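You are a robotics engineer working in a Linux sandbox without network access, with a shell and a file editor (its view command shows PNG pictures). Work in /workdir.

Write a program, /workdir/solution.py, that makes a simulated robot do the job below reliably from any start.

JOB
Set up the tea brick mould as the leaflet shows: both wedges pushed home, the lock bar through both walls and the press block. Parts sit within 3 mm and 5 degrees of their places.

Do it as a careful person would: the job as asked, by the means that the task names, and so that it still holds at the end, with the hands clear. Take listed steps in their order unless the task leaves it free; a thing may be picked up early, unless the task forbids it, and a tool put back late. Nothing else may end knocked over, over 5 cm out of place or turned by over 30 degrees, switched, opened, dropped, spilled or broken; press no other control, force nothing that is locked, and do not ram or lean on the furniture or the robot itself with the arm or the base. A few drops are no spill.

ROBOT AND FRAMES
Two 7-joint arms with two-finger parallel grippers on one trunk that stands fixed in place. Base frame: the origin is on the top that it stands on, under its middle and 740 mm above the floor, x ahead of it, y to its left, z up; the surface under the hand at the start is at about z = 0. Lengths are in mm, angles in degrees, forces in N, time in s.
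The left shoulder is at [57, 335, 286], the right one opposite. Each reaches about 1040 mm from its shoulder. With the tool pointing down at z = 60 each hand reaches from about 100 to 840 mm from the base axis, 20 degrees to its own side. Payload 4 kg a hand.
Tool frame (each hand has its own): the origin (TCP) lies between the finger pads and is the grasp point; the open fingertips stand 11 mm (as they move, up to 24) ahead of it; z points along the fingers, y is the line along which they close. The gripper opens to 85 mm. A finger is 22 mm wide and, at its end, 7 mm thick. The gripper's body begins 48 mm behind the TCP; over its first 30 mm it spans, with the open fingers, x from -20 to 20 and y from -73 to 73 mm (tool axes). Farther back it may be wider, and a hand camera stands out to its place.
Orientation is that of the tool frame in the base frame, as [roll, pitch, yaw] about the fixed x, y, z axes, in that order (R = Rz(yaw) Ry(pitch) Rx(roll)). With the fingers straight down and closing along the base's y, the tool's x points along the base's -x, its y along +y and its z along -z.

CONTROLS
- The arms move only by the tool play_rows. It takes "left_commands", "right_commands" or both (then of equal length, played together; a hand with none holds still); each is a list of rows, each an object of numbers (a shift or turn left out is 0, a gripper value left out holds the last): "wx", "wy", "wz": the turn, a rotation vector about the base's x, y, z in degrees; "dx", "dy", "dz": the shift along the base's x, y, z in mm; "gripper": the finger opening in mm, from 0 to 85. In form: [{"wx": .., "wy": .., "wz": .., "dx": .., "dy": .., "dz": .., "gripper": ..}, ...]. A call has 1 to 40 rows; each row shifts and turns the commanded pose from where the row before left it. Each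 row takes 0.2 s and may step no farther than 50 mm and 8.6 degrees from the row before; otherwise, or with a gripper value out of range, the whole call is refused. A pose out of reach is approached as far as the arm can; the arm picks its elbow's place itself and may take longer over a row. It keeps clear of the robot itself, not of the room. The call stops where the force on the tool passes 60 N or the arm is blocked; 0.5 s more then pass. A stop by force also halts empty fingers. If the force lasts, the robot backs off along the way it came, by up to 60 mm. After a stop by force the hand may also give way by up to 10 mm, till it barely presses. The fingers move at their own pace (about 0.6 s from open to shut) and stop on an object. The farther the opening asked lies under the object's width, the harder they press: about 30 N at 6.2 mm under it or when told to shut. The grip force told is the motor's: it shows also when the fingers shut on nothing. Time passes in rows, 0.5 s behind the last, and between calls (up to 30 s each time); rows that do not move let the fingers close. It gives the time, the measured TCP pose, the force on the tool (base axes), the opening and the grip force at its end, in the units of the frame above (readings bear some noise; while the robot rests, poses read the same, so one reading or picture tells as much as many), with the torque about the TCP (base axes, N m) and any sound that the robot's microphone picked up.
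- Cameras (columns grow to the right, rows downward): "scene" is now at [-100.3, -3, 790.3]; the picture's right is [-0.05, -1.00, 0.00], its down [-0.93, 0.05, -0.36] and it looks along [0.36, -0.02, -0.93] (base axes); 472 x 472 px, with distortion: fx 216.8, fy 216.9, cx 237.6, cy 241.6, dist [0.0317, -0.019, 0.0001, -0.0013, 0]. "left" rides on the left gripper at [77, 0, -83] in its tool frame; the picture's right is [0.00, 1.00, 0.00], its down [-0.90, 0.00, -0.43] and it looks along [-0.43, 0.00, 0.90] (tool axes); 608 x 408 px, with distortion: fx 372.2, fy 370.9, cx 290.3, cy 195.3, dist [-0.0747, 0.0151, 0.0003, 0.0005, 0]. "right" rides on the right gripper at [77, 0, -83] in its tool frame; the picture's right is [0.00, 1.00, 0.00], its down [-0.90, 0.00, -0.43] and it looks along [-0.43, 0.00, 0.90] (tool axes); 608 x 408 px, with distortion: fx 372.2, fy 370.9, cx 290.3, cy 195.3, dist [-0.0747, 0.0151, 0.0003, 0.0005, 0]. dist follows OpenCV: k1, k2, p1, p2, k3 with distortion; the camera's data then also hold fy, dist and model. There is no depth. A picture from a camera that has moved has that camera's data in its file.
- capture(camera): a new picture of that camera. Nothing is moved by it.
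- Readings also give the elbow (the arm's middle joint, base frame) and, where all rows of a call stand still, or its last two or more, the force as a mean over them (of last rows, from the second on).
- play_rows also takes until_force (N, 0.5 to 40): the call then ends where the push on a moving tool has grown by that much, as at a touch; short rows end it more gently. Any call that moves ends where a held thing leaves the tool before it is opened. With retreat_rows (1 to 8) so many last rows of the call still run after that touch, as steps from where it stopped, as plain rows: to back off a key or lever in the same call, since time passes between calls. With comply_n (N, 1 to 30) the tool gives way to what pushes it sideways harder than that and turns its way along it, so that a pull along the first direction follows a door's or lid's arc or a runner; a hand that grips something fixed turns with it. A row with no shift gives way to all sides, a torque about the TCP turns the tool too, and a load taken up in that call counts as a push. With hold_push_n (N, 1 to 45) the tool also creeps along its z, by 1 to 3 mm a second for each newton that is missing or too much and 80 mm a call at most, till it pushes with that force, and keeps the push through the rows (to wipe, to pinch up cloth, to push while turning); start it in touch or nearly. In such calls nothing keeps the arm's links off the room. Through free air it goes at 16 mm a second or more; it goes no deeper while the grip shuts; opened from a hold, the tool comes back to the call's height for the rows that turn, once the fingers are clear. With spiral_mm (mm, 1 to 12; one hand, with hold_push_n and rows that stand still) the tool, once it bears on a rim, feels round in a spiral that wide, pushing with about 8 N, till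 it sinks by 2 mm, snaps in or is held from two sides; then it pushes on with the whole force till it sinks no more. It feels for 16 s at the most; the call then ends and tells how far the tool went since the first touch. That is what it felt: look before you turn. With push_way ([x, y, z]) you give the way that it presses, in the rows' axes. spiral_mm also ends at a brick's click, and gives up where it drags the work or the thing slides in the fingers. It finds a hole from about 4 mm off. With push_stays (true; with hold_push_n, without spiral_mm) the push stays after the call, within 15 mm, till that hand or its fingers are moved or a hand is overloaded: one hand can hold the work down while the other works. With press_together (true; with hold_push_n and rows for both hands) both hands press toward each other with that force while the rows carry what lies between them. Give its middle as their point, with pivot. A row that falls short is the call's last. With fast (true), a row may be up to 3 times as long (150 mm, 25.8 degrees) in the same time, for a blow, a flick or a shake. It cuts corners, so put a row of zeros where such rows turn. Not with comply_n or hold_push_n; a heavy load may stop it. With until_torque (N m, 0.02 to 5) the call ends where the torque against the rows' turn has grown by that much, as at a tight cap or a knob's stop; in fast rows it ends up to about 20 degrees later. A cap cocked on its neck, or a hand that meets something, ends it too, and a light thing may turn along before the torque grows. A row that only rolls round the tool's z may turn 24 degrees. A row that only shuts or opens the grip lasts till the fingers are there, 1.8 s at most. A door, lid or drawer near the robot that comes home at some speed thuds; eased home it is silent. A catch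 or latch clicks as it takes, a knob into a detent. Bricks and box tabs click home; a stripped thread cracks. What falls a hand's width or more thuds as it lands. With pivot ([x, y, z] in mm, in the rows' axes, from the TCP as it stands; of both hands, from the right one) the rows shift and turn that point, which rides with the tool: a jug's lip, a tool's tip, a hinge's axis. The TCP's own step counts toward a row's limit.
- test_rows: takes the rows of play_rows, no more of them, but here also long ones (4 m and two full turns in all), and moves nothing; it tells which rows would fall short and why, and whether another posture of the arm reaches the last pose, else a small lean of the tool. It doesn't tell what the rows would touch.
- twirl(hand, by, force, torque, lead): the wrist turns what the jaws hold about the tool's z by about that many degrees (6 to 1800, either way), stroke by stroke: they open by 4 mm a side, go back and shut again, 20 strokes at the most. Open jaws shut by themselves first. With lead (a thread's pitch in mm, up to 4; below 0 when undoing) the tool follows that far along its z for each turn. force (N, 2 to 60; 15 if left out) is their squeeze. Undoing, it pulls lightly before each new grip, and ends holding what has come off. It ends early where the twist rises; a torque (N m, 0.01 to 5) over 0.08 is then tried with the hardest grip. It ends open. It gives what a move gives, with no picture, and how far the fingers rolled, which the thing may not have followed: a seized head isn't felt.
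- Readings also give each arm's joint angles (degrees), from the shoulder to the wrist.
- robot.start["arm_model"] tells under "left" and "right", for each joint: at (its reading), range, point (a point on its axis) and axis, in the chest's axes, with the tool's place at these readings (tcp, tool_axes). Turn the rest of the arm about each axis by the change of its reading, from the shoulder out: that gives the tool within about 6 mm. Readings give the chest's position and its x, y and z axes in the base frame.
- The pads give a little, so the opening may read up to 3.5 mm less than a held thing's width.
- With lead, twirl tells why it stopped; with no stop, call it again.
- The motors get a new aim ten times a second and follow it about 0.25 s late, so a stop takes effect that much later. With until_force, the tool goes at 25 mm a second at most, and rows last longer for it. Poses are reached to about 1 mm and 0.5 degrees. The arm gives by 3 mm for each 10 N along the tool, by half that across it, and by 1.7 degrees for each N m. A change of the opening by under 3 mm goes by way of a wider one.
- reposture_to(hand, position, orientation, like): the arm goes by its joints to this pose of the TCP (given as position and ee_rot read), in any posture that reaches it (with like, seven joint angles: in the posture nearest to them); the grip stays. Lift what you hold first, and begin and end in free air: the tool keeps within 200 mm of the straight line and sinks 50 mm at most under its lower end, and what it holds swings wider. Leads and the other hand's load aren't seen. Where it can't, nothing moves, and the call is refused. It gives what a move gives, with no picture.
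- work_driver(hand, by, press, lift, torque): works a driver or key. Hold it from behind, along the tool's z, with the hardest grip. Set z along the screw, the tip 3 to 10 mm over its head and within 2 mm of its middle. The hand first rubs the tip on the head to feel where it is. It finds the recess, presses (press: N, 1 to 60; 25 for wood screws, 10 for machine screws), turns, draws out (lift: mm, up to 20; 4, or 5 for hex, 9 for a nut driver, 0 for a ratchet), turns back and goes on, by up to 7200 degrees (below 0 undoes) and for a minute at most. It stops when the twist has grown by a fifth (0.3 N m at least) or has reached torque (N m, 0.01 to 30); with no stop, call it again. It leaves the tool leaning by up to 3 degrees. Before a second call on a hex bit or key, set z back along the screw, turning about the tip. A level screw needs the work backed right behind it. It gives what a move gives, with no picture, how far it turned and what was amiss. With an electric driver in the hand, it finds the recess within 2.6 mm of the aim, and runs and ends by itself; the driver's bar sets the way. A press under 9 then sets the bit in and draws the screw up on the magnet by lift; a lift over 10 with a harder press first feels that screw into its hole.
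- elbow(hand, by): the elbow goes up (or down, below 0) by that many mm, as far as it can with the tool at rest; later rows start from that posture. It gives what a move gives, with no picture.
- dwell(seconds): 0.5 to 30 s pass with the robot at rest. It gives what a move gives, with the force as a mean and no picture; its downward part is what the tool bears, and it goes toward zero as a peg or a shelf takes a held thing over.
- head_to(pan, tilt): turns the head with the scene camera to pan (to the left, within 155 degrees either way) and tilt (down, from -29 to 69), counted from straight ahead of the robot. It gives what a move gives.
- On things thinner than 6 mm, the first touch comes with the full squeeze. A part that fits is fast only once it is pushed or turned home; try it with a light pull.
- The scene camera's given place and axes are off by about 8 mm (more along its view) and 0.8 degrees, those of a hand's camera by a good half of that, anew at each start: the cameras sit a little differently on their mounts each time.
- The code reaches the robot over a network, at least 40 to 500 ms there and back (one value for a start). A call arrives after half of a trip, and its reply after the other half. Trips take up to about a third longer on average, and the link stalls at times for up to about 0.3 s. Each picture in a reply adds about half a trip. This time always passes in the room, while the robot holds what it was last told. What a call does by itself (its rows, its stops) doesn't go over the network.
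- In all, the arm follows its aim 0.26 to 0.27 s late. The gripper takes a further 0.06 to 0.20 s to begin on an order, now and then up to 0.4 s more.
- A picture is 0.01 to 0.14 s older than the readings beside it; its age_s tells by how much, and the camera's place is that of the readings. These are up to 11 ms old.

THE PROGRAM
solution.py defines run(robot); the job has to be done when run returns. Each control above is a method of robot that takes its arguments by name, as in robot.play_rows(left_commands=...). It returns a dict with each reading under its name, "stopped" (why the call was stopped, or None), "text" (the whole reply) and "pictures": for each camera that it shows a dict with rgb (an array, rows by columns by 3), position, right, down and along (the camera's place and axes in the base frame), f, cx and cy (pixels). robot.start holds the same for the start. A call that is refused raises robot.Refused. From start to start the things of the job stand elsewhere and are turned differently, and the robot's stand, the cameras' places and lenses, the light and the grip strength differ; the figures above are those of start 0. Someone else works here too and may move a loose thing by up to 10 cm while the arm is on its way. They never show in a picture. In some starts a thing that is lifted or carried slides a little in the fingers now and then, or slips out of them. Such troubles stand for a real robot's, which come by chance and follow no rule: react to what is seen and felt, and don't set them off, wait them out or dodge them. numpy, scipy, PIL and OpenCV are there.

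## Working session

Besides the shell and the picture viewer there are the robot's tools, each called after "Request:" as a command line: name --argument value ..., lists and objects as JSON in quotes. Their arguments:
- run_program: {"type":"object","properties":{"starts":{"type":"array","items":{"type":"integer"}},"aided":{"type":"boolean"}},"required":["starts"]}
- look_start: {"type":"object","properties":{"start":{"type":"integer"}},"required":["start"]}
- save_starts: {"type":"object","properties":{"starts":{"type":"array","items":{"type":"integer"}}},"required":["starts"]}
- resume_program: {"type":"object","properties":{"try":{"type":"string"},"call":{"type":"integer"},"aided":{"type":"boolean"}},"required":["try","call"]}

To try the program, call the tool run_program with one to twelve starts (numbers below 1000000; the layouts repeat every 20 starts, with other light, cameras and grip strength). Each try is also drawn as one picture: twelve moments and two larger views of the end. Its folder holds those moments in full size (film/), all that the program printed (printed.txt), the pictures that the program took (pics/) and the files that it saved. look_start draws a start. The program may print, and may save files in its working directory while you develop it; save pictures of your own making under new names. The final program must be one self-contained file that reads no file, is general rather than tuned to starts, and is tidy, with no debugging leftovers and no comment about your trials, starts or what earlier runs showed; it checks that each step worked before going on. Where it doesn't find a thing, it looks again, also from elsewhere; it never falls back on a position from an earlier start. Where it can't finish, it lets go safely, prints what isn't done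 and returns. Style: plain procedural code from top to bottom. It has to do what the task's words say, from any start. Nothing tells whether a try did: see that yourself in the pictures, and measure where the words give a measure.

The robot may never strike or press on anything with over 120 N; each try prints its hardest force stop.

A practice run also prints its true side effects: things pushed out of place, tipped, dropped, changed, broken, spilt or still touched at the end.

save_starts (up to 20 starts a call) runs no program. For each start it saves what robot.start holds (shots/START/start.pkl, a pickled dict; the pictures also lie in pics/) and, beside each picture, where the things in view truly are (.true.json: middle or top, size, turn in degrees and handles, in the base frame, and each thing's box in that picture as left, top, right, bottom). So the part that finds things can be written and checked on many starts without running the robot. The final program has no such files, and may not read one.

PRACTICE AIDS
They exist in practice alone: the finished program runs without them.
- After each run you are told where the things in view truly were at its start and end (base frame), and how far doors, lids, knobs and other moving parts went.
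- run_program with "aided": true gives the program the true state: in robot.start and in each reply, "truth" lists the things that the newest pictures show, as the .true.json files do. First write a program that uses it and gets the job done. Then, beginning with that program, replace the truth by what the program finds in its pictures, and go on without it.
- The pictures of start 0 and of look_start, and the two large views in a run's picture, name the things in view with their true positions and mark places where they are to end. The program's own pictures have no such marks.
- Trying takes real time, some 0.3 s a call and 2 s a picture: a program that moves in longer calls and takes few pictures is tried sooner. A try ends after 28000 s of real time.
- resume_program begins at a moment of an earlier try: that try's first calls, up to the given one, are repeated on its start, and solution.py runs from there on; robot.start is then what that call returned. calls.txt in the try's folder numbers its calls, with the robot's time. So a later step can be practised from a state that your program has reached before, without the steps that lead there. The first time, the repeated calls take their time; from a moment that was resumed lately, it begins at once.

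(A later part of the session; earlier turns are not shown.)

View /tmp/b.png

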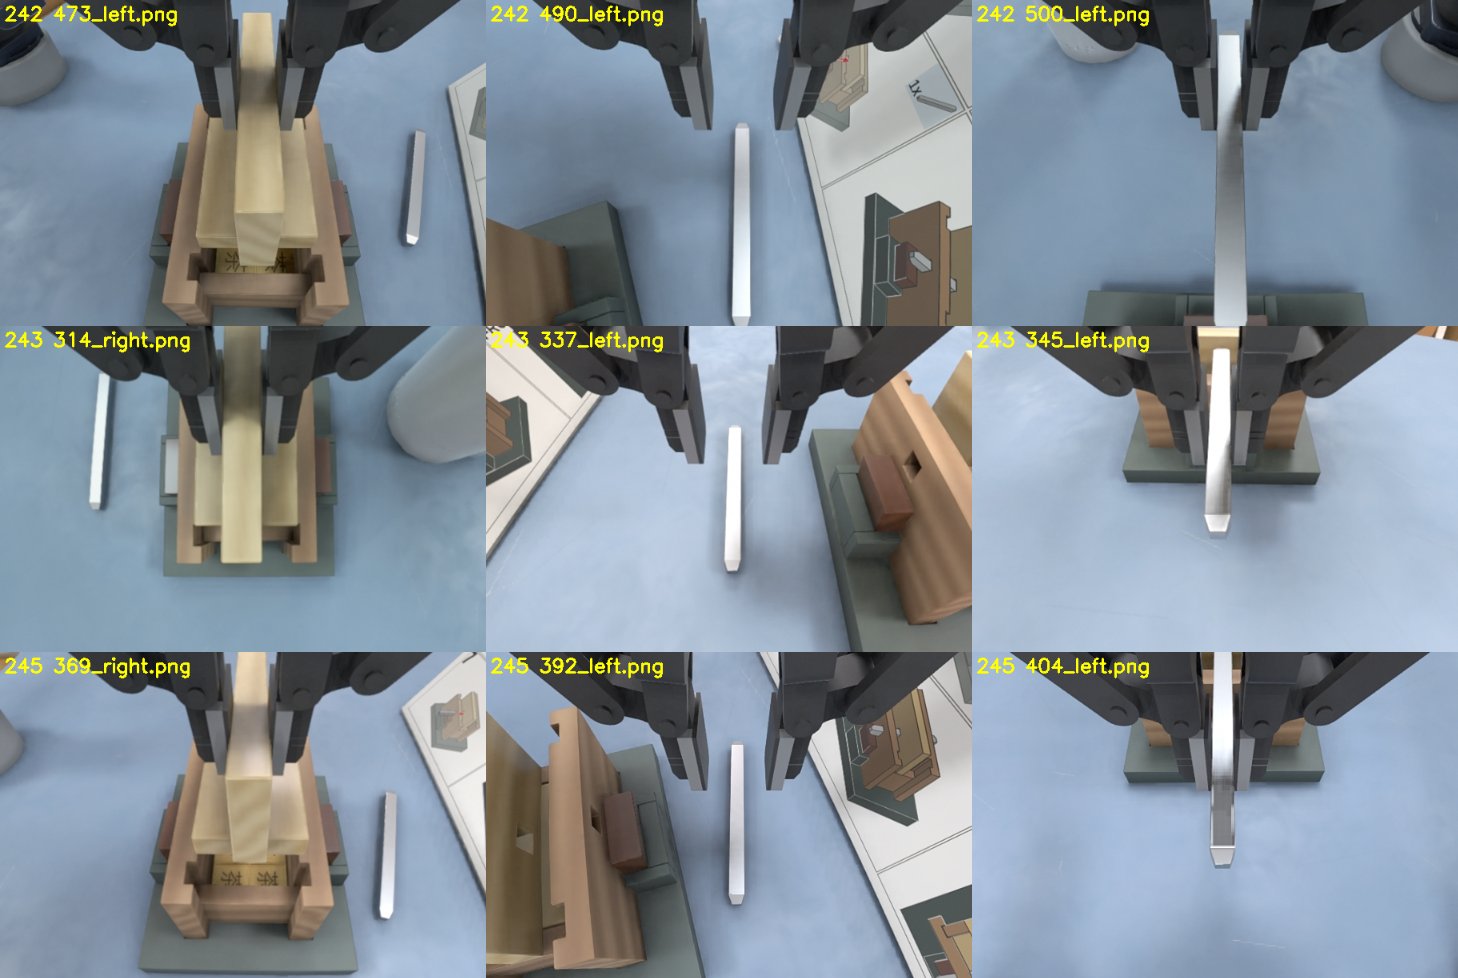

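View /tmp/a.png

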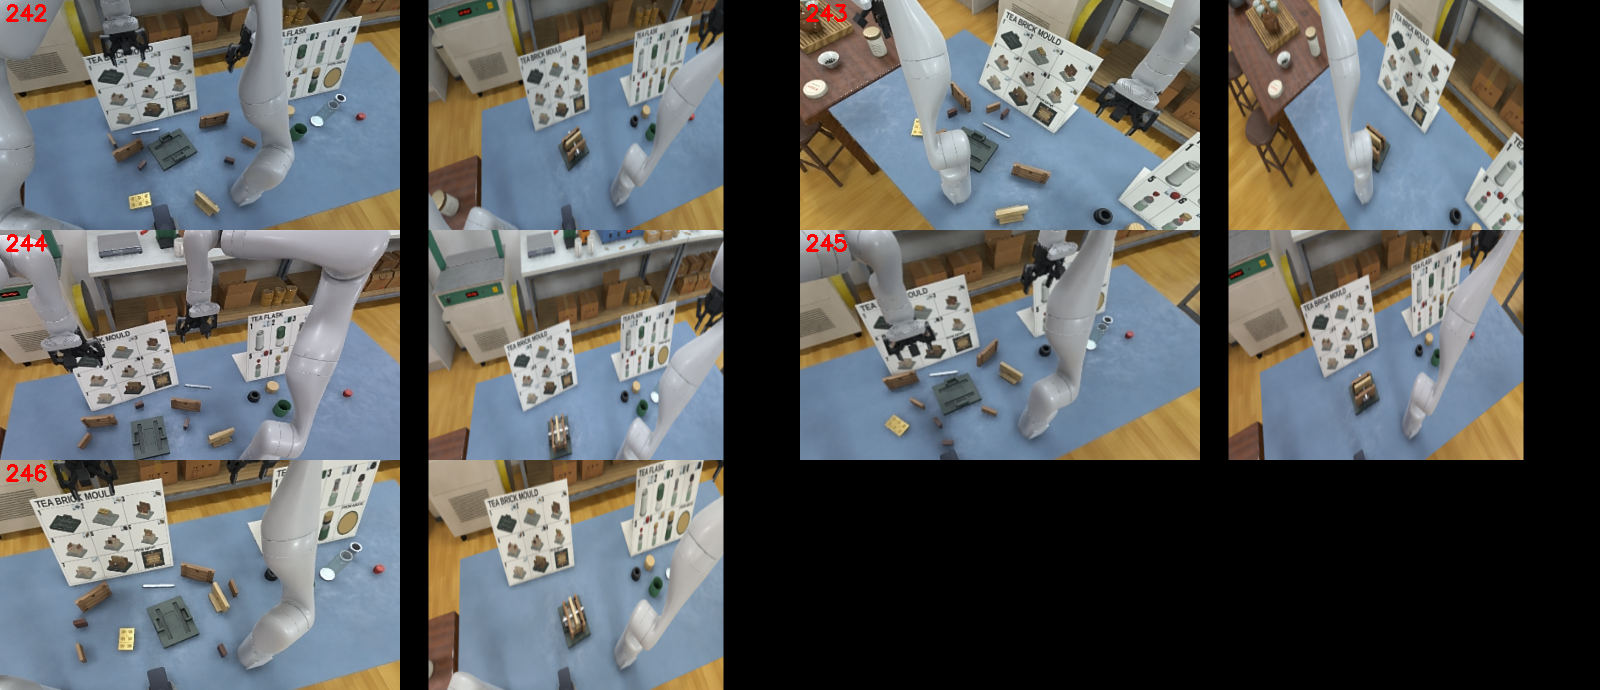

